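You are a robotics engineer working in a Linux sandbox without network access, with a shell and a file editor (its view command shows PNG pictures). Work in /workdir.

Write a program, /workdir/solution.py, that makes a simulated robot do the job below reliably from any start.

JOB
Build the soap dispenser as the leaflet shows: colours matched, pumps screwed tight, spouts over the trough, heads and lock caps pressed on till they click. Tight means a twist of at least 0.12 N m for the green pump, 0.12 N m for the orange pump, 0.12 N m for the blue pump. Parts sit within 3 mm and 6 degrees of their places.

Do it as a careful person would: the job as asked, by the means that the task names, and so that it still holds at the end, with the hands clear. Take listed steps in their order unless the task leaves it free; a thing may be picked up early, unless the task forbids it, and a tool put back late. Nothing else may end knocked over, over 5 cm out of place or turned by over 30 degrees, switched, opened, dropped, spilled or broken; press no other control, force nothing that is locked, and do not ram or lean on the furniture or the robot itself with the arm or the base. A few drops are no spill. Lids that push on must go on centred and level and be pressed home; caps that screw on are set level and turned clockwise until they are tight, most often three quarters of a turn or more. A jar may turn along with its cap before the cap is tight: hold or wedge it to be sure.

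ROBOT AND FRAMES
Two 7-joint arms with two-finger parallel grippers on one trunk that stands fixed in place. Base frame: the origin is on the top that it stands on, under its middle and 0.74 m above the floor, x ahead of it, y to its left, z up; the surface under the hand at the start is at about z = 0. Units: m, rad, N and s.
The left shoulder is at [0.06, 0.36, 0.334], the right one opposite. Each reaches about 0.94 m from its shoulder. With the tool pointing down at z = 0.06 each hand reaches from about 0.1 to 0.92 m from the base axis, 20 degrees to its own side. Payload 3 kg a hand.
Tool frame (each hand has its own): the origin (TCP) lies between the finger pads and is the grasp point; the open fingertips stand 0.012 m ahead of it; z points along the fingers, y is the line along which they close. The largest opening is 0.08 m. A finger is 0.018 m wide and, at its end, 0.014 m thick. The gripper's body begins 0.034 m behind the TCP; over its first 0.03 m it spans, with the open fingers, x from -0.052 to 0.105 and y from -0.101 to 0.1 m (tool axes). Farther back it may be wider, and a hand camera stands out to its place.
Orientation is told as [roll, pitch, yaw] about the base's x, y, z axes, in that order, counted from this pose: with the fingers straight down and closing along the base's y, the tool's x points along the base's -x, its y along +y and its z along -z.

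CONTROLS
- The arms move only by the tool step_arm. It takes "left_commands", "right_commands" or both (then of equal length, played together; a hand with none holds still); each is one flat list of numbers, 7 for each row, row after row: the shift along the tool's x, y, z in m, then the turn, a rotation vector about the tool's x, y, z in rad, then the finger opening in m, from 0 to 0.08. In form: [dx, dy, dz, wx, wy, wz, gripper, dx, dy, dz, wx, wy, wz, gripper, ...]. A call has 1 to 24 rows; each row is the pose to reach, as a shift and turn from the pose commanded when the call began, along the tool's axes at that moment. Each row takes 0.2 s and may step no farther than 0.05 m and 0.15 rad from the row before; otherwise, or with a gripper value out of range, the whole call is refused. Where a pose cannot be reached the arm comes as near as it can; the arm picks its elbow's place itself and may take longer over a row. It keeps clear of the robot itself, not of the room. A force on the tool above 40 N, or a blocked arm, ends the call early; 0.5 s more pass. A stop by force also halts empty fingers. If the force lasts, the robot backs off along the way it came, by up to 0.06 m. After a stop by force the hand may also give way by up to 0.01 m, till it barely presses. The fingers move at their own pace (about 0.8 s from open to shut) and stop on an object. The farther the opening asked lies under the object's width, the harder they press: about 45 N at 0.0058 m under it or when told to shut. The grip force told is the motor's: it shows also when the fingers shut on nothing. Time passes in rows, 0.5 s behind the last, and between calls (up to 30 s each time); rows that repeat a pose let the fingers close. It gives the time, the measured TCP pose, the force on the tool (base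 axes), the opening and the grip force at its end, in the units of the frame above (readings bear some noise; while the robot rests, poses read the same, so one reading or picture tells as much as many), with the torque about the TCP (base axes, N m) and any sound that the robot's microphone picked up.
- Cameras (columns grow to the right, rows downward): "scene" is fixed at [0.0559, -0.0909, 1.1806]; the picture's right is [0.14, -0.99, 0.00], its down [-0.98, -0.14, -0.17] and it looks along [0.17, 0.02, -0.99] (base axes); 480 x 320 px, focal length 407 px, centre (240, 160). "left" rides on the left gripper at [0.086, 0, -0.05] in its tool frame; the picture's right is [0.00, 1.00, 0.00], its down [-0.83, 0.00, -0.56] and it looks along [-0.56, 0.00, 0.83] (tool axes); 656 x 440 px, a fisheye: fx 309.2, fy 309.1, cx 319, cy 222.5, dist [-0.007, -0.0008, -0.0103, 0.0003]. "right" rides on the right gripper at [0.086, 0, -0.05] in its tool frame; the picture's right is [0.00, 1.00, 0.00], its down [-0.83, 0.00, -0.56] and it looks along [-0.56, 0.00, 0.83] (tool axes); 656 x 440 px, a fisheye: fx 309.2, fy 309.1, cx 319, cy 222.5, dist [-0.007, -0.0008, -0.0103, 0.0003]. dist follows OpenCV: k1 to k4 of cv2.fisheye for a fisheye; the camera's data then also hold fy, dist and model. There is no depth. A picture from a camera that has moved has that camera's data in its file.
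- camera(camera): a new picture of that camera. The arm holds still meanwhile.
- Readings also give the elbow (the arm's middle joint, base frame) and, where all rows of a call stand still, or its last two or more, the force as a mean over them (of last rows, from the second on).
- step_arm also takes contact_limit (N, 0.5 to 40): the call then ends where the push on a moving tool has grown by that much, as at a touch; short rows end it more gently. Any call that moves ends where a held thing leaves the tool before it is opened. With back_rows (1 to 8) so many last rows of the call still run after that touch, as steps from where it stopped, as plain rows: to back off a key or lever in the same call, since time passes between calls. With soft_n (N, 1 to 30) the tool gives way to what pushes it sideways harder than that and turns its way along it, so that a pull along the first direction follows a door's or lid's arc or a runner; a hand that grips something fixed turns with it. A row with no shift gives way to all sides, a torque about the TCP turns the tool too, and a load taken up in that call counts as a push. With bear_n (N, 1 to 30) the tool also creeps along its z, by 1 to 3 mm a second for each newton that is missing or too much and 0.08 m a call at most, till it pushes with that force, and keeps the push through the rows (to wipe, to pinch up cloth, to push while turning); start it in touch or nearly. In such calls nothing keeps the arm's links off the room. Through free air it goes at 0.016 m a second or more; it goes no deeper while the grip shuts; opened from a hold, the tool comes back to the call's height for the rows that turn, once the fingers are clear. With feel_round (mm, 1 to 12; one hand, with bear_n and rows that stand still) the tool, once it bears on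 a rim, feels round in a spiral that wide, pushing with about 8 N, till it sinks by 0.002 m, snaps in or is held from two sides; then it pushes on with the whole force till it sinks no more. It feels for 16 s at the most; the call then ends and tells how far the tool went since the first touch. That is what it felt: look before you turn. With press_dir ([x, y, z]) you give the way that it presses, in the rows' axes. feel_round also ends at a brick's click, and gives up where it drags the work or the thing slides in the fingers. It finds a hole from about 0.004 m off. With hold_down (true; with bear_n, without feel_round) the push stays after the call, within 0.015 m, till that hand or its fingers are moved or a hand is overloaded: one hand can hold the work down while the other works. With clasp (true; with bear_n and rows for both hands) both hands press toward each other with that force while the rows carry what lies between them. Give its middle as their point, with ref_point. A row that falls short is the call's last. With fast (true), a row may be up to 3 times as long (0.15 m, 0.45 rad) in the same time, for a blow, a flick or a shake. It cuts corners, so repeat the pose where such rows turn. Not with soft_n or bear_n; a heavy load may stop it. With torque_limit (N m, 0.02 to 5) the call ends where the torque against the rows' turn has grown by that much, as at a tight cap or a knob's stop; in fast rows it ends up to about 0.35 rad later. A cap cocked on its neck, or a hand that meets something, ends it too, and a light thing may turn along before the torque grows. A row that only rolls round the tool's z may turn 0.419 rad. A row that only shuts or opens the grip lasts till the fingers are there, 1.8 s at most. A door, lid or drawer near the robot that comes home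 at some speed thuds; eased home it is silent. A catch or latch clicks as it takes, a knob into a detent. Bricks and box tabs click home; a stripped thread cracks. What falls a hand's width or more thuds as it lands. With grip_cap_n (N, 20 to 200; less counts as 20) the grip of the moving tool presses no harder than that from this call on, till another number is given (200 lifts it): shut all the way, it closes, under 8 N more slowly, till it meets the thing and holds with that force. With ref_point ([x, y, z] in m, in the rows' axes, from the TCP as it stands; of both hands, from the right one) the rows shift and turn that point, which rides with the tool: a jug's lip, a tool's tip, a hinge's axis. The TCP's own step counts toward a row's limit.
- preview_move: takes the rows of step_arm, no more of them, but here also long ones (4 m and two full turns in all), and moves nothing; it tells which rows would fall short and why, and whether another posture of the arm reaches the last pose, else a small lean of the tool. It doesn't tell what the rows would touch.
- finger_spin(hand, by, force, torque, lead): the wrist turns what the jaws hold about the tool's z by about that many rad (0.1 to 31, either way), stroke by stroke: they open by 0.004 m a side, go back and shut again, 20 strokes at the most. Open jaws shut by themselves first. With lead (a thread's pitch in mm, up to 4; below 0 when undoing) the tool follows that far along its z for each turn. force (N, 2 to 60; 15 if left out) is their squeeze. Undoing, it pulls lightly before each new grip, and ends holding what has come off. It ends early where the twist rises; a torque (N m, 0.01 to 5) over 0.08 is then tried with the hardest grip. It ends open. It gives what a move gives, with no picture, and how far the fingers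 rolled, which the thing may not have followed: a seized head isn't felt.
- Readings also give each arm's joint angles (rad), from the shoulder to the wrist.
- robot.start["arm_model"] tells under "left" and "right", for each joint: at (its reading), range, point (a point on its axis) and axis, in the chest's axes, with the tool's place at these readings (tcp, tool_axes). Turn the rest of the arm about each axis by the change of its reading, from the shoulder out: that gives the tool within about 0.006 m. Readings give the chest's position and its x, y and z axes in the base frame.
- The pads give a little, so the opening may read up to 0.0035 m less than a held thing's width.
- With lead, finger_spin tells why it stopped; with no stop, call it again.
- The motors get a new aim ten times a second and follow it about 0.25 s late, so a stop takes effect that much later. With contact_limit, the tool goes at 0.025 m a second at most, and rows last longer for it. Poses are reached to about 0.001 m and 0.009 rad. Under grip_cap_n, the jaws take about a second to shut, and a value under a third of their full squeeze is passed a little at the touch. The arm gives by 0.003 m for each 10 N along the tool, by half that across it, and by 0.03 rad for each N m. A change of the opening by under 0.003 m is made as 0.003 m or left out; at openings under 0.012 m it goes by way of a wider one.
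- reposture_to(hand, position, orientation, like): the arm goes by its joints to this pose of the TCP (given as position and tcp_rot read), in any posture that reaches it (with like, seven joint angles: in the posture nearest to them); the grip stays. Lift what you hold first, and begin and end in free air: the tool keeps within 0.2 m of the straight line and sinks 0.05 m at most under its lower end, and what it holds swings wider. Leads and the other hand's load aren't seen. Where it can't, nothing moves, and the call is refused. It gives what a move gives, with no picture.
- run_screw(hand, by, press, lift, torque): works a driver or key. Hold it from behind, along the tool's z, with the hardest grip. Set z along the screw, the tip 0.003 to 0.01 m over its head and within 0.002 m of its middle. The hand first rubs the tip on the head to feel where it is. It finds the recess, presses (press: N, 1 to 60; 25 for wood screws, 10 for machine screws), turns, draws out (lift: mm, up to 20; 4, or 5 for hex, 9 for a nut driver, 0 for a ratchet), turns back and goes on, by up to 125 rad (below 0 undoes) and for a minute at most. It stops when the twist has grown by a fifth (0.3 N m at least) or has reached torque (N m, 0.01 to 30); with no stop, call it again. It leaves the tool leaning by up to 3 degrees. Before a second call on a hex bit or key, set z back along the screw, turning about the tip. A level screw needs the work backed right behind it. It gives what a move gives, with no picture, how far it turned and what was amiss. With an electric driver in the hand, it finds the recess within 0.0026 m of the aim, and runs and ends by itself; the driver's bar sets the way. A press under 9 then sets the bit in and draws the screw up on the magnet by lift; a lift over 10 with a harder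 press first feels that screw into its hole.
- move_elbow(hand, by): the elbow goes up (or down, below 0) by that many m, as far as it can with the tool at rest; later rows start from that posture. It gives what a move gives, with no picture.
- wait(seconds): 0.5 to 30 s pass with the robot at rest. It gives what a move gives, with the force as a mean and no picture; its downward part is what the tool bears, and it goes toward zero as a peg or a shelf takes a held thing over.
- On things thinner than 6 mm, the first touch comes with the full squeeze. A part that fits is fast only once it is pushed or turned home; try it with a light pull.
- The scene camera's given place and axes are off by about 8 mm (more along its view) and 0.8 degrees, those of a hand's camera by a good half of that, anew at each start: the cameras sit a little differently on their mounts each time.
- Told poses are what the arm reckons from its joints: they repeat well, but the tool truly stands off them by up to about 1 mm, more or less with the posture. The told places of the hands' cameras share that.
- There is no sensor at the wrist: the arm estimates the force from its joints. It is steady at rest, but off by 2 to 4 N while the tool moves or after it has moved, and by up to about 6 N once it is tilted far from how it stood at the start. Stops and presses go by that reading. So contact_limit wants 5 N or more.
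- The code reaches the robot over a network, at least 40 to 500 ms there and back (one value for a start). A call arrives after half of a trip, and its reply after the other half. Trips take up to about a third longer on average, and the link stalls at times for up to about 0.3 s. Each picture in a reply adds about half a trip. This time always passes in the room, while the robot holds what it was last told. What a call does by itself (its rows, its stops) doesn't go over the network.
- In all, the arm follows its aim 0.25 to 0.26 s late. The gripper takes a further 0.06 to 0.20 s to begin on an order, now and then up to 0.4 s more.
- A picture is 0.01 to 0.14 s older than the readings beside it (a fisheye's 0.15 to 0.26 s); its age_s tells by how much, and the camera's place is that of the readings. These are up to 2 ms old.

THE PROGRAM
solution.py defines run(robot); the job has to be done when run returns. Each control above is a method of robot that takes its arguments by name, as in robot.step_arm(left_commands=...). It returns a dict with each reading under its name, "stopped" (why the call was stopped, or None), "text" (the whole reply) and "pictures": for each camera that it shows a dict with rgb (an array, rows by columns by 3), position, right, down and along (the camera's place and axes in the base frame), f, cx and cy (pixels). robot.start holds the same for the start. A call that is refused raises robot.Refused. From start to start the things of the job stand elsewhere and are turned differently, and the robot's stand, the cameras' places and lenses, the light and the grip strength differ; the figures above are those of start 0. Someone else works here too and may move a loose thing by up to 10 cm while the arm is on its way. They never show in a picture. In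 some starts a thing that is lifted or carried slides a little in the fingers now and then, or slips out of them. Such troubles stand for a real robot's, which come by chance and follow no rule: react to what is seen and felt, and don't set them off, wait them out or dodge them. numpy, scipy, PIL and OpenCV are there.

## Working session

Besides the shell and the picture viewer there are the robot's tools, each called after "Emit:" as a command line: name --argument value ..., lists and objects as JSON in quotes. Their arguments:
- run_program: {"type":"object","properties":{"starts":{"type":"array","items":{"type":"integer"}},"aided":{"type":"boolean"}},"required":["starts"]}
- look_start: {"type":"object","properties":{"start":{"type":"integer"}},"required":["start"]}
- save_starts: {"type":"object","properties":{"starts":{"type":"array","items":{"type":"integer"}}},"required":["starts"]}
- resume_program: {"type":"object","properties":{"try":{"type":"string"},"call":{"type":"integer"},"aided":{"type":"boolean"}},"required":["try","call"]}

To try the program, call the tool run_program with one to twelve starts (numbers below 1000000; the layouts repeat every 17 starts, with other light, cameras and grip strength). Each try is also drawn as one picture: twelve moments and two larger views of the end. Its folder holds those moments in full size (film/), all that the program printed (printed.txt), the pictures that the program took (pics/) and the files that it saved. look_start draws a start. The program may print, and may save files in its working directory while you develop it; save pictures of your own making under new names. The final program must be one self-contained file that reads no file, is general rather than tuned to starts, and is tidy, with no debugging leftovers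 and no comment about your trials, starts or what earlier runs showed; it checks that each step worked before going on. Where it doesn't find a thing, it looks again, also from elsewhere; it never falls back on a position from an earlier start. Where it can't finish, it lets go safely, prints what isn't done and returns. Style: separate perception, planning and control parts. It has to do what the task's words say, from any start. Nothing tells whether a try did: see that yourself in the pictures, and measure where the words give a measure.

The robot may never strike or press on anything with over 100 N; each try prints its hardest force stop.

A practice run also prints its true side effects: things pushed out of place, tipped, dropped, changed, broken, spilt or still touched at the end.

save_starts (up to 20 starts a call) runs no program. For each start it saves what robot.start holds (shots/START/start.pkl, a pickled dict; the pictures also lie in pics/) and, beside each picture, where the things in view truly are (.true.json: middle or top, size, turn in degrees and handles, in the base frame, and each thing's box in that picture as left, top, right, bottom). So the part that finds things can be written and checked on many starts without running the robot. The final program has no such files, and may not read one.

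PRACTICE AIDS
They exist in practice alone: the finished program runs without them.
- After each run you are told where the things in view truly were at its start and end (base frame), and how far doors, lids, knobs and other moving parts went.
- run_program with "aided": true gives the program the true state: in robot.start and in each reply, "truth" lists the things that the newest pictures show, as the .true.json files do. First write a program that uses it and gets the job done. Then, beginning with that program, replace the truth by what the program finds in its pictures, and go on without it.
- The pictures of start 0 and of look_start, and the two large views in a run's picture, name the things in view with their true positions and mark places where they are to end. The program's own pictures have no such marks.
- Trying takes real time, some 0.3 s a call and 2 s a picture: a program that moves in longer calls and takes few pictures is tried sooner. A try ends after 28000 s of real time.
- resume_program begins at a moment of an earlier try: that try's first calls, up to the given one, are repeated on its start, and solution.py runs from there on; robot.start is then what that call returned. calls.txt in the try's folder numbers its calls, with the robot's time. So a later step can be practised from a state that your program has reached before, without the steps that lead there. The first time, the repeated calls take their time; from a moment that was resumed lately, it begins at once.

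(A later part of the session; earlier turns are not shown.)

```bash
cd /workdir; cat src/d_kit.py
```

```text
# ======================================================================================
# The kit: shapes, grips and seats
# ======================================================================================

FINGER_AHEAD = 0.012
FINGER_HALF_WIDTH = 0.009
WIDEST = 0.08
TILTS = np.radians([0, 12, -12, 24, -24, 36, -36, 47, -47])
ROUGH = 4.0

PALM = Boxes.spanning(MM * np.array([
    ((-22, 22), (-103, 102), (-110, -34)), ((-32, 32), (-45, 45), (-126, -90)), ((-52, -20), (-17, 17), (-80, -45)),
    ((68, 106), (-17, 17), (-80, -42)), ((20, 70), (-8, 8), (-95, -62)), ((-22, 22), (-90, -40), (-145, -100))]))


def fingers(opening):
    """Boxes round the two fingers in the tool's frame, from the tips to the knuckles."""
    steps = ((9, 0, 14.5, -7, 12), (10, 0, 20, -16, -7), (11, 0, 27, -34, -16))
    return Boxes.spanning([((-half * MM, half * MM), (side * (opening / 2 + inner * MM), side * (opening / 2 + outer * MM)),
                            (back * MM, front * MM)) for side in (-1, 1) for half, inner, outer, back, front in steps])


@dataclass(eq=False)
class Grip:
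    """A way to hold a part."""
    tool: np.ndarray    # the tool's pose in the part's frame
    width: float        # between the pads
    cost: float
    drag: float         # the hand comes down that far to one side, and the closing fingers draw the part over

    @property
    def rough(self):
        """Good enough to bring the part out into the open, but not to fit it."""
        return self.cost >= ROUGH

    @property
    def open(self):
        return min(WIDEST, max(self.width + 2 * abs(self.drag) + 0.01, 0.014))


def grips(tips, width, yaws, cost=0.0, xs=(0,), y=0.0, drags=(0,)):
    """Grips from above at each tilt, with the lowest corner of the fingers at the height tips. In mm and degrees."""
    def height(tilt):
        return tips * MM + FINGER_AHEAD * math.cos(tilt) + FINGER_HALF_WIDTH * abs(math.sin(tilt))

    return [Grip(planar(x * MM, y * MM, height(tilt), math.radians(yaw)) @ TOOL_DOWN @ pose(turn=(0, tilt, 0)),
                 width * MM, cost + 1.5 * abs(tilt), drag * MM) for x in xs for drag in drags for yaw in yaws for tilt in TILTS]


@dataclass(eq=False)
class Kind:
    """What is known of a kind of thing beforehand."""
    name: str
    shape: Shape
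    turns: int = 2           # it looks the same after this share of a full turn
    grips: tuple = ()
    entry: float = 0.0       # how far it goes down into or over its seat
    proud: float = 0.0       # how far it stands over its seat before it is pressed or screwed home
    lift: float = 0.004      # how far it has to rise to come free of where it is kept
    level: float = 0.0       # height in mm at which its outline from above is sought
    sure: float = 0.45       # support from which its fit is believed
    matte: bool = True       # its upward faces are brighter than its walls
    tint: str = "grey"       # of a thing without a colour of its own
    rests: tuple = (np.eye(4),)   # ways in which it may rest, over a point of the table
    twins: tuple = (0.0,)    # turns after which its outline from above may be mistaken for itself

    @property
    def symmetries(self):
        return [planar(yaw=2 * math.pi * step / self.turns) for step in range(self.turns)]


BAYS = dict(zip(COLOURS, (-66, 0, 66)))
POSTS = (-113, 113)
DECK, FLOOR, POCKET_Y, SLOT_Y, RECESS_Y = 8.5, 10.2, 26.8, -9.5, -36.6
SHOULDER, NECK_TOP, BAR_THICKNESS = 82.3, 102.4, 6.0
ROUND = 24


def resting(height, roll=0):
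    return pose((0, 0, height * MM), (math.radians(roll), 0, 0))


def stand_shape():
    shape = Shape(4.0).box(0, 0, 0, DECK, 253, 121.2).frame(0, RECESS_Y, DECK, 13.9, 193.2, 34.6, 2.2)
    for x in BAYS.values():
        shape.frame(x, POCKET_Y, DECK, 29.6, 47.6, 47.6, 3.1).frame(x, SLOT_Y, DECK, 19.5, 45.5, 5, 3.3)
    for x in POSTS:
        shape.cylinder(x, POCKET_Y, DECK, 106.6, 3.6, foot=False, plain=True)
    return shape


def bar_shape():
    shape = Shape(3.0).box(0, 0, 0, BAR_THICKNESS, 248.3, 46.2)
    for x, radius in [(x, 12.5) for x in BAYS.values()] + [(x, 4.1) for x in POSTS]:
        shape.hole(x, 0, -50, BAR_THICKNESS, radius)
    return shape


STAND = Kind("stand", stand_shape(), turns=1, level=6, twins=(0, math.pi))
PLATE = Kind("name plate", Shape(1.5).box(0, 0, 0.3, 32.3, 43.4, 4), entry=0.0107, lift=0.008, level=27,
             grips=grips(22.8, 4, [0]) + grips(22.8, 4, [0], 1, xs=(-14, 14)) + grips(22.8, 44, [90], 2))
TROUGH = Kind("trough", Shape(3.0).frame(0, 0, 0, 16.9, 184.6, 26.5, 2.85).solid(0, 0, 0, 2, 185, 27), entry=0.005, level=9,
              grips=grips(6.5, 2.7, [0, 180], y=-14.65) + grips(6.5, 2.7, [0, 180], 1, xs=(-45, 45), y=-14.65)
              + grips(6.5, 2.7, [90], 2, xs=(-93.65, 93.65)) + grips(6.5, 32, [0], ROUGH, xs=(0, -45, 45, -80, 80)))
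BOTTLE = Kind("bottle", Shape().box(0, 0, 0, SHOULDER, 44.6, 44.6).cylinder(0, 0, SHOULDER, NECK_TOP, 11.6)
              .hole(0, 0, 10, NECK_TOP, 8.7), turns=4, entry=0.0208, level=42, twins=(0, 0.5, -0.5),
              grips=grips(62, 46, [0]) + grips(85, 23.2, [0, 22, 45, 68], ROUGH))
BAR = Kind("lock bar", bar_shape(), entry=0.0202, level=3, rests=(resting(0), resting(12)),
           grips=grips(1, 46, [0]) + grips(1, 46, [0], ROUGH, xs=(0, -45, 45), drags=(0, -13, 13)))
CAP = Kind("lock cap", Shape(1.2).cylinder(0, 0, 0, 16, 9.5).cylinder(0, 0, 16, 19.8, 6.6, foot=False, plain=True),
           turns=ROUND, entry=0.0105, proud=0.002, level=18, sure=0.6, matte=False,
           grips=grips(3, 19, [0]) + grips(8, 19, [0], ROUGH) + grips(6, 19, [0], ROUGH + 0.5, drags=(-25, 25)))
PUMP = Kind("pump", Shape(1.5).cylinder(0, 0, 0, 19, 16).cylinder(0, 0, 19, 25, 7.3)
            .cylinder(0, 0, 25, 36.5, 3.5, plain=True).cylinder(0, 0, -66, 0, 2.6, plain=True),
            turns=ROUND, entry=0.08, proud=0.0065, lift=0.068, level=9, rests=(resting(90),), grips=grips(3, 32, [0]))
HEAD = Kind("pump head", Shape(1.5).cylinder(0, 0, 0, 14, 10.3).cylinder(0, 0, 14, 19.5, 11.5)
            .box(0, -30.5, 13.2, 19.3, 6.6, 41), turns=1, entry=0.0115, proud=0.005, lift=0.01, level=15,
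            rests=(resting(0), resting(8), resting(7.5, 22)),
            grips=grips(3, 23, [90, -90]) + grips(9, 23, [90, -90], 0.6) + grips(6, 23, [65, 115, -65, -115], 1.2)
            + grips(9, 62.5, [0, 180], ROUGH, y=-19.75) + grips(9, 6.6, [90, -90], ROUGH + 0.5, y=-30)
            + grips(6, 23, [90, -90], ROUGH + 0.5, drags=(-23, 23)))

HOLDER_SLOTS = [planar(x, 0, 0.006) for x in (-0.07, 0, 0.07)]
HOLDER = Kind("plate holder", Shape(3.0).box(0, 0, 0, 13, 201, 40), level=9, tint="wood")
RACK = Kind("pump rack", Shape(3.0).box(0, 0, 82, 90, 210, 52).box(0, 0, 0, 7, 210, 72)
            .solid(-101, 0, 7, 82, 8, 52).solid(101, 0, 7, 82, 8, 52), level=45, tint="wood")
CRADLE = Kind("bar rest", Shape().solid(0, 0, 0, 6, 200, 30).solid(-93, 0, 0, 12, 14, 72).solid(93, 0, 0, 12, 14, 72))
BOARD = Kind("head board", Shape(3.0).box(0, 0, 0, 8, 200, 40).solid(-70, 0, 8, 16, 6, 6).solid(0, 0, 8, 16, 6, 6)
             .solid(70, 0, 8, 16, 6, 6), level=6, tint="wood")
LEAFLET = Kind("leaflet", Shape(8.0).box(0, 153, -1, 0, 420, 306).solid(0, 158, -100, -8, 410, 286), turns=1, matte=False,
               rests=(resting(0, 62),))


@dataclass(eq=False)
class Thing:
    """One thing on the table, what it rests on, and for a part of the kit its seat in the stand's frame."""
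    kind: Kind
    colour: str = ""
    seat: np.ndarray = None
    pose: np.ndarray = None
    on: "Thing" = None
    in_hand: bool = False
    fast: bool = False                          # pressed home or screwed tight
    failed: set = field(default_factory=set)    # the hands and grips with which it could not be taken

    def __str__(self):
        return f"{self.colour} {self.kind.name}".strip()

    @property
    def seated(self):
        return self.on is not None and self.on.kind is STAND

    @property
    def tint(self):
        return self.colour or self.kind.tint

    @property
    def loose(self):
        return self.pose is not None and not self.seated and not self.in_hand

    @property
    def done(self):
        return self.seated and (self.fast or not self.kind.proud)

    @property
    def hull(self):
        return self.kind.shape.hull.at(self.pose)


def kit():
    """The parts in the leaflet's order."""
    def part(kind, x, y, z, colour=""):
        return Thing(kind, colour, planar(x * MM, y * MM, z * MM))

    def one_in_each_bay(kind, y, z):
        return [part(kind, x, y, z, colour) for colour, x in BAYS.items()]

    bar_top = FLOOR + SHOULDER + BAR_THICKNESS
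    return (one_in_each_bay(PLATE, SLOT_Y, FLOOR) + [part(TROUGH, 0, RECESS_Y, FLOOR)]
            + one_in_each_bay(BOTTLE, POCKET_Y, FLOOR) + [part(BAR, 0, POCKET_Y, FLOOR + SHOULDER)]
            + [part(CAP, x, POCKET_Y, bar_top + 0.3) for x in POSTS]
            + one_in_each_bay(PUMP, POCKET_Y, bar_top + 1.8) + one_in_each_bay(HEAD, POCKET_Y, bar_top + 28.5))


class World:
    """Everything that is known about the table, the things on it and the two arms."""

    def __init__(self):
        self.parts = kit()
        self.fixtures = [Thing(kind) for kind in (STAND, LEAFLET, RACK, HOLDER, BOARD, CRADLE)]
        self.stand, self.leaflet, self.rack, self.holder, self.board, self.cradle = self.fixtures
        self.table = None
        self.room = None
        self.postures = {}

    @property
    def things(self):
        return [thing for thing in self.fixtures + self.parts if thing.pose is not None and not thing.in_hand]

    def besides(self, *things):
        return [thing for thing in self.things if thing not in things]

    @property
    def seated(self):
        return [part for part in self.parts if part.seated]

    def of_kind(self, kind):
        return [thing for thing in self.fixtures + self.parts if thing.kind is kind]

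    def part(self, kind, colour=""):
        return next(part for part in self.of_kind(kind) if part.colour == colour)

    def goal(self, part):
        return self.stand.pose @ part.seat

    def move(self, thing, place):
        """Moves a thing, and with it whatever rests on it."""
        for rider in self.parts:
            if rider.on is thing and thing.pose is not None:
                rider.pose = place @ inverse(thing.pose) @ rider.pose
        thing.pose = place
```

```bash
cd /workdir; cat src/e_view.py
```

```text
# ======================================================================================
# Perception: pictures and the fit of shapes to their edges
# ======================================================================================

# Logarithms of red and of blue over green, counted from those of the table top.
TINTS = {"table": (0, 0), "green": (-0.22, -0.35), "orange": (0.52, -0.66), "blue": (-0.34, 0.4),
         "wood": (0.26, -0.16), "grey": (0.11, 0.09)}
CLASSES = [*TINTS, "glare"]


def likeness(tints, name):
    """From 0 to 1: how much nearer the tints lie to the named one than to any other."""
    away = {key: np.hypot(tints[..., 0] - red, tints[..., 1] - blue) for key, (red, blue) in TINTS.items()}
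    own = away.pop(name)
    other = np.min(list(away.values()), 0)
    return np.clip(0.5 + (other - own) / (other + own), 0, 1)


@dataclass
class Camera:
    """What is learnt about a hand camera: its pose in the tool's frame and the tint in which it shows the table."""
    mount: np.ndarray
    table_tint: np.ndarray


class View:
    """One picture of a hand camera, with the state of the robot and the boxes round its load at that moment."""

    def __init__(self, picture, tool, opening, camera, balls, load=None):
        self.size = np.array(picture["rgb"].shape[1::-1])
        self.focal = np.array([picture["f"], picture.get("fy", picture["f"])])
        self.centre = np.array([picture["cx"], picture["cy"]])
        self.distortion = picture["dist"]
        self.tool, self.camera, self.balls = tool, camera, balls
        self.hand = Boxes.joined([fingers(opening).grown(1.5 * MM), PALM[:1]])
        self.loaded_hand = Boxes.joined([self.hand, load.grown(MM)]) if load else self.hand
        rgb = picture["rgb"].astype(np.float32) + 4
        self.image = cv2.GaussianBlur(16 * np.sqrt(rgb), (0, 0), 0.6)
        logs = np.log(cv2.GaussianBlur(rgb, (0, 0), 0.8))
        self.raw_tint = logs[..., ::2] - logs[..., 1:2]
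        usual = cv2.medianBlur(cv2.cvtColor(picture["rgb"], cv2.COLOR_RGB2GRAY), 71)
        usual = np.log(np.maximum(usual, np.percentile(usual, 75), dtype=np.float32) + 4)
        self.glare = np.clip((logs[..., 1] - usual - 0.15) / 0.15, 0, 1)

    @property
    def pose(self):
        return self.tool @ self.camera.mount

    def likeness(self, pixels, name):
        """From 0 to 1: how well the pixels agree with a colour. Glare washes out any colour."""
        return np.maximum(likeness(sample(self.raw_tint, pixels) - self.camera.table_tint, name), 0.6 * sample(self.glare, pixels))

    def pixels(self, rays):
        """Where directions in the camera's frame lie in the fisheye picture."""
        radius = np.hypot(rays[..., 0], rays[..., 1]) + 1e-12
        angle = np.arctan2(radius, rays[..., 2])
        bent = angle * np.polyval([*self.distortion[::-1], 1], np.minimum(angle, 1.3) ** 2)
        return rays[..., :2] * (bent / radius)[..., None] * self.focal + self.centre

    def project(self, points):
        return self.pixels(apply(inverse(self.pose), points))

    def within(self, pixels, border=4):
        return ((np.linalg.norm(pixels - self.centre, axis=-1) < 1.03 * self.focal[0] - border)
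                & np.all((pixels > border) & (pixels < self.size - 1 - border), -1))

    def hidden(self, points, scenery=(), of_load=False):
        """Which points lie behind the robot or behind one of the things."""
        eye = self.pose[:3, 3]
        rays, depth = unit(points - eye), np.linalg.norm(points - eye, axis=1)
        near, far, _ = (self.hand if of_load else self.loaded_hand).at(self.tool).depths(eye, rays)
        hidden = np.any((near < far) & (near > 0) & (near < depth), 0)
        centres, radii = self.balls[:, :3] - eye, self.balls[:, 3]
        along = rays @ centres.T
        hidden |= np.any((along > radii) & (along < depth[:, None]) & (np.sum(centres ** 2, 1) - along ** 2 < radii ** 2), 1)
        for thing in scenery:
            near, far, _ = thing.kind.shape.outline.at(thing.pose).depths(eye, rays)
            crossing = np.flatnonzero((near[0] < np.minimum(far[0], depth)) & ~hidden)
            if len(crossing):
                local = inverse(thing.pose)
                first = thing.kind.shape.cast(apply(local, eye), rays[crossing] @ local[:3, :3].T)[0]
                hidden[crossing] = first < depth[crossing] - 1.5 * MM
        return hidden

    def clear(self):
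        """Mask of the pixels that show the room and not the robot or the rim of the lens."""
        pixels = 4.0 * np.stack(np.meshgrid(*map(np.arange, self.size // 4)), -1) + 1.5
        bent = (pixels - self.centre) / self.focal
        angle = np.linalg.norm(bent, axis=-1, keepdims=True)
        rays = np.concatenate([unit(bent) * np.sin(angle), np.cos(angle)], -1)
        clear = self.within(pixels) & ~self.hidden(apply(self.pose, 3 * rays.reshape(-1, 3))).reshape(pixels.shape[:2])
        return cv2.resize(ndimage.binary_erosion(clear).astype(np.float32), tuple(self.size))

    def classes(self):
        """Each clear pixel's share in each of the tints, from 0 to 255."""
        tints = self.raw_tint - self.camera.table_tint
        shares = {name: likeness(tints, name) for name in TINTS}
        shares["glare"] = shares["table"] * self.glare
        shares["table"] -= shares["glare"]
        shares = np.stack([shares[name] for name in CLASSES], -1)
        return (255 * self.clear[..., None] * shares / shares.sum(-1, keepdims=True)).astype(np.uint8)


def sample(image, pixels):
    flat = pixels.reshape(-1, 2).astype(np.float32)
    rows = np.resize(flat, (len(flat) // 1024 + 1, 1024, 2))
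    values = cv2.remap(image, rows, None, cv2.INTER_LINEAR).reshape((-1,) + image.shape[2:])
    return values[:len(flat)].reshape(pixels.shape[:-1] + image.shape[2:])


class EdgeScan:
    """The picture's contrast across each visible edge point of a thing, over a range of pixels to both sides."""

    STEP = 0.5
    FAINT = 1.5

    def __init__(self, thing, place, view, scenery, reach):
        self.view = view
        shape, pixel = thing.kind.shape, 1 / view.focal[0]
        to_camera = inverse(view.pose) @ place
        eye = inverse(to_camera)[:3, 3]
        points, tangents = shape.edges(eye)
        depth, rays = np.linalg.norm(points - eye, axis=1), unit(points - eye)
        across = np.cross(rays, tangents)
        shown = (np.linalg.norm(across, axis=1) > 0.25) & view.within(view.pixels(apply(to_camera, points)))
        across = unit(across)
        depths, upward, coloured = np.swapaxes([shape.cast(eye, rays + side * pixel * across) for side in (1, -1)], 0, 1)
        outline = np.isinf(depths).any(0)
        beyond = np.minimum(depths, 9) - depth
        slant = 2 * MM + 0.012 * np.sqrt(depth)
        shown &= (beyond.min(0) > -slant) & (np.abs(beyond).min(0) < slant)
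        shown &= (upward[0] != upward[1]) | (coloured[0] != coloured[1]) | (np.abs(beyond[0] - beyond[1]) > slant)
        for side in (-1, 1):
            beside = points[shown] + side * 2 * pixel * (across * depth[:, None])[shown]
            shown[shown] = ~view.hidden(apply(place, beside), scenery, thing.in_hand)
        brighter = np.where(upward[0] != upward[1], upward[0] - upward[1], np.sign(beyond[1] - beyond[0]) * upward[0])
        brighter = (brighter * thing.kind.matte * ~outline * coloured.all(0))[shown, None]

        self.points = apply(place, points[shown])
        self.pull = (across / (depth * pixel)[:, None])[shown] @ place[:3, :3].T
        steps = np.arange(-math.ceil(reach) - 3, math.ceil(reach) + 3.1, self.STEP)
        self.offsets = steps[4:-4]
        rays, across = (vectors[shown] @ to_camera[:3, :3].T for vectors in (rays, across))
        lines = rays[:, None] + pixel * steps[:, None] * across[:, None]
        along = pixel * np.cross(across, rays)[:, None]
        profile = np.mean([sample(view.image, view.pixels(lines + shift * along)) for shift in (-1.5, 0, 1.5)], 0)
        slope = profile[:, 5:-3] - profile[:, 3:-5]
        self.contrast = np.where(brighter != 0, np.maximum(0, slope.sum(2) * brighter / math.sqrt(3)),
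                                 np.linalg.norm(slope, axis=2))
        self.trust = np.ones_like(self.contrast)
        if thing.colour:
            alike = view.likeness(view.pixels(lines), thing.colour)
            for seen, wanted in zip((alike[:, 8:], alike[:, :-8]), coloured[:, shown, None]):
                self.trust *= np.where(wanted, 0.05 + 0.95 * seen, 1 - 0.8 * seen)

    def jacobian(self, pivot):
        """Pixels that each edge point moves across its edge for a small shift and turn in the pivot's frame."""
        points, pull = apply(inverse(pivot), self.points), self.pull @ pivot[:3, :3]
        return np.c_[pull, np.cross(points, pull)]

    def score(self, moves, blur):
        """Contrast under the edges for each column of moves."""
        soft = self.trust * np.sqrt(np.maximum(self.contrast - self.FAINT, 0))
        soft = ndimage.gaussian_filter1d(soft, blur / self.STEP, axis=1)
        index = np.clip(np.round((moves - self.offsets[0]) / self.STEP).astype(int), 0, len(self.offsets) - 1)
        return np.take_along_axis(soft, index, 1).sum(0)

    def peaks(self, expected, window):
        """Offset of the likeliest edge near the expected one at each point, and its weight."""
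        before, here, after = self.contrast[:, :-2], self.contrast[:, 1:-1], self.contrast[:, 2:]
        nearness = np.exp(-0.5 * ((self.offsets[1:-1] - expected[:, None]) / window) ** 2)
        merit = (here >= after) & (here > before) & (here > self.FAINT)
        merit = merit * np.minimum(here, 15 + 0.2 * here) * nearness * self.trust[:, 1:-1]
        best, each = merit.argmax(1), np.arange(len(merit))
        a, b, c = before[each, best], here[each, best], after[each, best]
        offset = self.offsets[1 + best] + 0.5 * self.STEP * (a - c) / np.minimum(a - 2 * b + c, -1e-6)
        return offset, np.minimum(b / 8, 1) * self.trust[each, 1 + best] * (merit[each, best] > 0)


@dataclass
class Fit:
    pose: np.ndarray
    support: float   # share of the visible edge points that lie on an edge of the pictures
    count: int       # number of visible edge points


def spread(x=0.0, y=0.0, z=0.0, roll=0.0, pitch=0.0, yaw=0.0):
    """How far a pose may be off, in millimetres and degrees."""
    return np.r_[MM * np.array([x, y, z]), np.radians([roll, pitch, yaw])]


def settle(scans, jacobian, move, drift, window):
    """Robust least squares for the move (in units of its spread) that lays the edges on those of the pictures."""
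    cuts = np.cumsum([len(scan.points) for scan in scans])[:-1]
    found = [scan.peaks(expected, window) for scan, expected in zip(scans, np.split(jacobian @ move, cuts))]
    offsets, strength = (np.concatenate(column) for column in zip(*found))
    for _ in range(6):
        weights = strength / (1 + ((offsets - jacobian @ move) / (0.15 + 0.25 * window)) ** 2)
        weighted = jacobian.T * weights
        move = np.linalg.solve(weighted @ jacobian + np.eye(len(move)), weighted @ offsets - drift)
    return move, (strength > 0.15) & (np.abs(offsets - jacobian @ move) < 0.9)


def search(scans, jacobians, reach):
    """The move (in units of its spread) with the most contrast under the edges: at random, then axis by axis."""
    def best_of(moves, blur):
        scores = sum(scan.score(jacobian @ moves, max(0.7, blur)) for scan, jacobian in zip(scans, jacobians))
        return moves[:, np.argmax(scores - 0.15 * np.sum(moves ** 2, 0))]

    trials = np.c_[np.zeros(6), np.random.default_rng(0).normal(size=(6, 1200))]
    move = best_of(trials, reach / 15)
    move = best_of(move[:, None] + 0.3 * trials, reach / 40)
    for axis in (0, 1, 2, 3, 4, 5) * 2:
        moves = np.tile(move[:, None], 122)
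        moves[axis, 1:] = np.linspace(-3, 3, 121)
        move = best_of(moves, 0.7)
    return move


def support_of(agreed, pulls):
    """The share of edge points that agree, where those that fix the thing lengthwise count as much as those across."""
    weights = unit(pulls)[:, :2] ** 2
    shares = (agreed @ weights + 3 * agreed.mean()) / (weights.sum(0) + 3)
    return float(np.sqrt(shares.prod()))


def scan_group(thing, place, riders, views, scenery, reach):
    """Edge scans of a thing at the place and of the things that ride on it."""
    group = [replace(thing, pose=place)] + [replace(rider, pose=place @ inverse(thing.pose) @ rider.pose) for rider in riders]
    return [EdgeScan(member, member.pose, view, [other for other in [*scenery, *group] if other is not member], reach)
            for member in group for view in views]


def fit(thing, guess, views, play, scenery=(), pivot=None, riders=()):
    """Pose of a thing near the guess that best explains the views. The play is told in the pivot's frame."""
    pivot = guess if pivot is None else pivot
    drift, place = np.zeros(6), guess
    for stage, window in enumerate((2.0, 1.6, 1.1)):
        scans = scan_group(thing, place, riders, views, scenery, 4)
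        jacobians = [scan.jacobian(pivot) * play for scan in scans]
        jacobian, move = np.vstack(jacobians), np.zeros(6)
        if len(jacobian) < 12:
            return Fit(guess, 0.0, 0)
        reach = min(60, 2.8 * np.linalg.norm(jacobian, axis=1).max())
        if stage == 0 and reach > 4:
            scans = scan_group(thing, place, riders, views, scenery, reach)
            move = search(scans, jacobians, reach)
        move, agreed = settle(scans, jacobian, move, drift, window)
        drift += move
        place = pivot @ pose(*np.split(drift * play, 2)) @ inverse(pivot) @ guess
    return Fit(place, support_of(agreed, np.vstack([scan.pull for scan in scans]) @ pivot[:3, :3]), len(agreed))


def calibrate(thing, guess, views, scenery):
    """The true mount of the views' camera, found together with the pose of a thing that they all show."""
    camera = views[0].camera
    play = np.r_[spread(6, 6, 1.5, 0.3, 0.3, 2), spread(5, 5, 10, 0.7, 0.7, 0.7)]
    told, drift, place = camera.mount, np.zeros(12), guess
    alone = [fit(thing, guess, [view], spread(6, 6, 7, 0.7, 0.7, 1.5), scenery) for view in views]
    for stage, window in enumerate((3.0, 2.2, 1.6, 1.1, 1.1)):
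        scans = [EdgeScan(thing, place, view, scenery, 30 if stage == 0 else 5) for view in views]
        jacobians = [np.c_[scan.jacobian(guess), -scan.jacobian(scan.view.pose)] * play for scan in scans]
        jacobian, move = np.vstack(jacobians), np.zeros(12)
        if stage == 0:
            steps = [inverse(guess) @ found.pose for found in alone]
            seen = np.concatenate([scan.jacobian(guess) @ np.r_[step[:3, 3], turn_of(step)] for scan, step in zip(scans, steps)])
            for _ in range(8):
                weighted = jacobian.T / (1 + (seen - jacobian @ move) ** 2)
                move = np.linalg.solve(weighted @ jacobian + np.eye(12), weighted @ seen)
        move, agreed = settle(scans, jacobian, move, drift, window)
        drift += move
        steps = np.split(drift * play, 4)
        place = guess @ pose(*steps[:2])
        camera.mount = told @ pose(*steps[2:])
    mount, camera.mount = camera.mount, told
    return Fit(place, float(agreed.mean()), len(agreed)), mount
```

```bash
cd /workdir; cat src/f_find.py
```

```text
# ======================================================================================
# Perception: finding things on the table
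# ======================================================================================

LIKELY = 0.38   # support from which a thing counts as being where it was thought to be


def table_tint(views):
    """The commonest tint that the views show on the table in front of the robot."""
    points = np.stack(np.meshgrid(np.arange(0.1, 0.6, 0.004), np.arange(-0.45, 0.45, 0.004), [0.0]), -1).reshape(-1, 3)
    tints = np.vstack([sample(view.raw_tint, pixels)[sample(view.clear, pixels) > 0.99]
                       for view in views for pixels in [view.project(points)]])
    tint = np.median(tints, 0)
    for radius in (0.1, 0.06, 0.04, 0.03, 0.03):
        tint = tints[np.linalg.norm(tints - tint, axis=1) < radius].mean(0)
    return tint


def top_heights(kind, place, cells):
    """Height of a thing's top over each of the table's points; minus infinity beside the thing."""
    eye, local = np.r_[place[:2, 3], 50], inverse(place)
    rays = unit(np.c_[cells.reshape(-1, 2), np.zeros(cells.size // 2)] - eye)
    depths = kind.shape.cast(apply(local, eye), rays @ local[:3, :3].T)[0]
    return (eye[2] + depths * rays[:, 2]).reshape(cells.shape[:-1])


class Survey:
    """What several views show of a part of the table, laid on level planes and seen from above."""

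    CELL = 2.5 * MM

    def __init__(self, views, low=(-0.15, -0.95), high=(0.85, 1.05)):
        self.views = views
        self.classes = [view.classes() for view in views]
        self.cells = np.stack(np.meshgrid(*(np.arange(a, b, self.CELL) for a, b in zip(low, high)), indexing="ij"), -1)
        self.layers = {}
        self.known = []
        self.seated = []

    def erase(self, boxes, tints):
        """Takes out of the views what is explained by boxes with these tints."""
        corners = boxes.grown(2 * MM).corners()
        for view, classes in zip(self.views, self.classes):
            mask = np.zeros(classes.shape[:2], np.uint8)
            for box in corners:
                if view.within(view.project(box), -60).any():
                    seams = view.project(np.linspace(box[:, None], box, 3).reshape(-1, 3))
                    cv2.fillConvexPoly(mask, cv2.convexHull(seams.round().astype(np.int32)), 1)
            mask = cv2.dilate(mask, np.ones((3, 3))) > 0
            classes[mask] *= ~np.isin(CLASSES, tints)
        self.layers.clear()

    def know(self, things):
        for thing in things:
            self.erase(thing.hull, [thing.tint, "grey", "glare"] + ["wood"] * (thing.tint == "orange"))
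            self.known.append(thing)

    def layer(self, height):
        """For each tint, the share of the views that show it at each point of the plane. Near views count more."""
        height = round(height / (3 * MM)) * 3 * MM
        if height not in self.layers:
            points = np.dstack([self.cells, np.full(self.cells.shape[:2], height)]).astype(np.float32)
            shown = 0
            for view, classes in zip(self.views, self.classes):
                rays = apply(inverse(view.pose).astype(np.float32), points)
                pixels, weight = view.pixels(rays).astype(np.float32), np.sum(rays ** 2, -1, keepdims=True) ** -1.5
                shown += weight / 255 * cv2.remap(classes, pixels, None, cv2.INTER_LINEAR)
            self.layers[height] = dict(zip(CLASSES, np.moveaxis(shown / (shown.sum(-1, keepdims=True) + 0.3), -1, 0)))
        return self.layers[height]

    def table(self):
        """Where the table ends: its least and its greatest x and y."""
        shown = self.layer(0)["table"] > 0.6
        xs, ys = self.cells[:, 0, 0], self.cells[0, :, 1]
        ends = []
        for places, shares, low in ((xs, shown[:, abs(ys) < 0.5].mean(1), 0), (ys, shown[(xs > 0.1) & (xs < 0.7)].mean(0), -0.4)):
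            bare = places[shares < 0.08]
            ends.append((bare[bare < low].max(initial=places[0]), bare[bare > 0.45].min(initial=places[-1])))
        return np.transpose(ends)

    def matches(self, thing, rest, count=2, yaws=None):
        """The poses at which the footprint of the thing, resting so, best matches its tint; each with its score."""
        kind = thing.kind
        low, high = kind.shape.outline.at(rest).bounds()
        reach = math.hypot(*np.maximum(-low[0], high[0])[:2])
        half = math.ceil(reach / self.CELL) + 6
        steps = self.CELL * np.arange(-3 * half, 3 * half + 1) / 3
        tops = top_heights(kind, rest, np.stack(np.meshgrid(steps, steps, indexing="ij"), -1))
        level = kind.level * MM + rest[2, 3]
        inside = (tops > -MM) & (tops < level + 65 * MM)
        away = ndimage.distance_transform_edt(~inside) * self.CELL / 3
        around = (away > 2 * MM) & (away < 11 * MM) & np.isinf(tops)
        template = cv2.blur(9 * (inside / inside.sum() - around / around.sum()), (3, 3))

        layer = self.layer(level)
        evidence = np.maximum(layer[thing.tint] + 0.7 * layer["glare"] - layer["table"], 0)
        if yaws is None:
            period = 2 * math.pi / kind.turns
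            yaws = [0] if kind.turns == ROUND else np.arange(0, period, max(3 * MM / reach, 0.03))
        best, best_yaw = np.full(evidence.shape, -1.0, np.float32), np.zeros(evidence.shape)
        for yaw in yaws:
            turn = cv2.getRotationMatrix2D((3 * half, 3 * half), math.degrees(yaw), 1)
            scores = cv2.filter2D(evidence, -1, cv2.warpAffine(template, turn, template.shape)[::3, ::3],
                                  borderType=cv2.BORDER_CONSTANT)
            best_yaw[scores > best] = yaw
            best = np.maximum(best, scores)
        peaks = np.argwhere((best == ndimage.maximum_filter(best, 9)) & (best > 0.08))
        peaks = sorted(map(tuple, peaks), key=lambda peak: -best[peak])[:count]
        return [(float(best[peak]), planar(*self.cells[peak], 0, best_yaw[peak]) @ rest) for peak in peaks]

    def shows(self, thing, place):
        """The share of the thing's tint along its middle line, were it at the place."""
        low, high = thing.kind.shape.outline.bounds()
        points = apply(place, np.linspace((0.8 * low[0, 0], 0, 0), (0.8 * high[0, 0], 0, 0), 12))
        layer = self.layer(place[2, 3] + thing.kind.level * MM)[thing.tint]
        return ndimage.map_coordinates(layer, ((points[:, :2] - self.cells[0, 0]) / self.CELL).T, order=1).mean()

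    def nearest(self, place, count=4):
        """The views that show a place best."""
        point = apply(place, [(0, 0, 0.01)])
        views = [view for view in self.views if view.within(view.project(point))[0] and not view.hidden(point, self.known)[0]]
        return sorted(views, key=lambda view: distance(view.pose, place))[:count] or self.views[:1]

    def fit(self, thing, place):
        riders = self.seated if thing.kind is STAND else ()
        return fit(thing, place, self.nearest(place), play_of(thing, 3), self.known, upright(place), riders)

    def find(self, thing):
        """The likeliest fit of the thing anywhere in the survey, or None."""
        matches = [match for rest in thing.kind.rests for match in self.matches(thing, rest, 5)]
        belief, best = 0.0, None
        for score, place in sorted(matches, key=lambda match: -match[0]):
            for twin in thing.kind.twins if 0.6 * math.sqrt(score) > belief else ():
                found = self.fit(thing, upright(place) @ planar(yaw=twin) @ inverse(upright(place)) @ place)
                if math.sqrt(score) * found.support ** 2 > belief:
                    belief, best = math.sqrt(score) * found.support ** 2, found
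        return best


def upright(place):
    return planar(*place[:3, 3], yaw_of(place))


def play_of(thing, shift):
    """How far a thing that rests somewhere may be off, if its middle may be off by that many millimetres."""
    length = thing.kind.shape.outline.halves.max() / MM
    return spread(shift, shift, 0.5, 0, 0, 0 if thing.kind.turns == ROUND else math.degrees(shift / length) + 0.2)


def survey_of(world, views):
    """A survey of the table without the robot and the leaflet."""
    survey = Survey(views, world.table[0] + 0.025, world.table[1] - 0.025)
    survey.erase(ROBOT_FEET, ["grey", "glare"])
    survey.seated = world.seated
    if world.leaflet.pose is not None:
        survey.erase(world.leaflet.hull.grown(3 * MM), CLASSES[1:])
        survey.known.append(world.leaflet)
    return survey


def fit_leaflet(world, place, views):
    for shift in (10, 4):
        place = fit(world.leaflet, place, views, spread(shift, shift, 0.5, 0.3, 0.2, shift / 6), [], upright(place)).pose
    return place


def find_leaflet(world, views):
    """The leaflet leans at the back of the table and faces the robot."""
    matches = survey_of(world, views).matches(world.leaflet, LEAFLET.rests[0], 1, np.radians(np.arange(-160, -20, 2)))
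    return fit_leaflet(world, matches[0][1], views) if matches else None


def find_again(world, survey, thing):
    """Where a thing is now: at its last known place if the views bear that out, or else where it matches best."""
    if thing.kind is PLATE and world.holder.pose is not None:
        slot = max((world.holder.pose @ slot for slot in HOLDER_SLOTS), key=lambda slot: survey.shows(thing, slot))
        if survey.shows(thing, slot) > 0.3:
            return Fit(slot, 1.0, 0)
    if thing.kind is HOLDER and thing.pose is None:
        def plates_in(strip):
            return sum(survey.shows(plate, strip @ slot) for plate in world.of_kind(PLATE) for slot in HOLDER_SLOTS)

        strips = [place for _, place in survey.matches(thing, np.eye(4))]
        return survey.fit(thing, max(strips, key=plates_in)) if strips else None
    options = [] if thing.pose is None else [survey.fit(thing, thing.pose)]
    if not options or options[0].support < thing.kind.sure + 0.1:
        options.append(survey.find(thing))
    return max(filter(None, options), key=lambda found: found.support, default=None)


def carrier_of(world, part):
    """The fixture on which a part rests, if any."""
    if world.stand.pose is not None:
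        off = inverse(world.goal(part)) @ part.pose
        if math.hypot(*off[:2, 3]) < 3 * MM and abs(off[2, 3] - part.kind.proud / 2) < part.kind.proud / 2 + 3 * MM:
            return world.stand
    carrier = {PLATE: world.holder, PUMP: world.rack, HEAD: world.board, BAR: world.cradle}.get(part.kind)
    if carrier and carrier.pose is not None and part.pose[2, 3] > 4 * MM:
        return carrier if carrier.kind.shape.outline.at(carrier.pose).gaps_to_points(part.pose[None, :3, 3]).min() < 5 * MM else None
    return None


def locate(world, views):
    """Finds all that is not seated, big things first. Returns the things about which the views leave doubt."""
    if world.leaflet.pose is not None:
        world.leaflet.pose = fit_leaflet(world, world.leaflet.pose, views)
    survey, doubtful = survey_of(world, views), []
    for kind in (STAND, BAR, BOTTLE, PUMP, TROUGH, RACK, HOLDER, BOARD, PLATE, HEAD, CAP):
        for thing in world.of_kind(kind):
            if thing.seated or thing.in_hand:
                continue
            found = find_again(world, survey, thing)
            if found is None or found.support < kind.sure:
                doubtful.append(thing)
            if found:
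                world.move(thing, found.pose)
                survey.know([thing] + survey.seated * (kind is STAND))
    bar = world.part(BAR)
    if bar.loose and bar.pose[2, 3] > 6 * MM:
        world.cradle.pose = planar(*bar.pose[:2, 3], 0, yaw_of(bar.pose))
    for part in world.parts:
        if part.loose:
            part.on = carrier_of(world, part)
    return doubtful


# ======================================================================================
# Perception: close looks while at work
# ======================================================================================

def confirm(world, thing, views, shift):
    """Corrects the pose of a thing that may be off by some millimetres. Tells whether the views show it there."""
    riders = world.seated if thing is world.stand else []
    found = fit(thing, thing.pose, views, play_of(thing, shift), world.besides(thing, *riders), upright(thing.pose), riders)
    there = found.support > LIKELY and distance(found.pose, thing.pose) < 10 * MM
    if there:
        world.move(thing, found.pose)
    return there


def sighted(world, thing, views):
    """Like confirm, for a thing that was last seen from afar."""
    return confirm(world, thing, views, 3) and confirm(world, thing, views, 1)


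def fit_in_hand(world, part, held, view):
    """The part's pose in the tool's frame: about where it was, unless the view clearly shows that it has slid."""
    pivot = upright(view.tool @ planar(yaw=math.pi / 2)) @ planar(yaw=math.pi / 2)
    steady, slid = (fit(part, view.tool @ held, [view], play, world.things, pivot)
                    for play in (spread(0.5, 0.4, 0.4, 0.4, 0.6, 0.6), spread(4, 0.4, 4, 0.5, 6, 1)))
    scan = EdgeScan(part, steady.pose, view, world.things, 2)
    moves = np.sum(scan.pull * (apply(slid.pose @ inverse(steady.pose), scan.points) - scan.points), 1)
    found = slid if slid.support > steady.support + 0.1 and np.sum(np.abs(moves) > 3) > 2 else steady
    return Fit(inverse(view.tool) @ found.pose, found.support, found.count)
```

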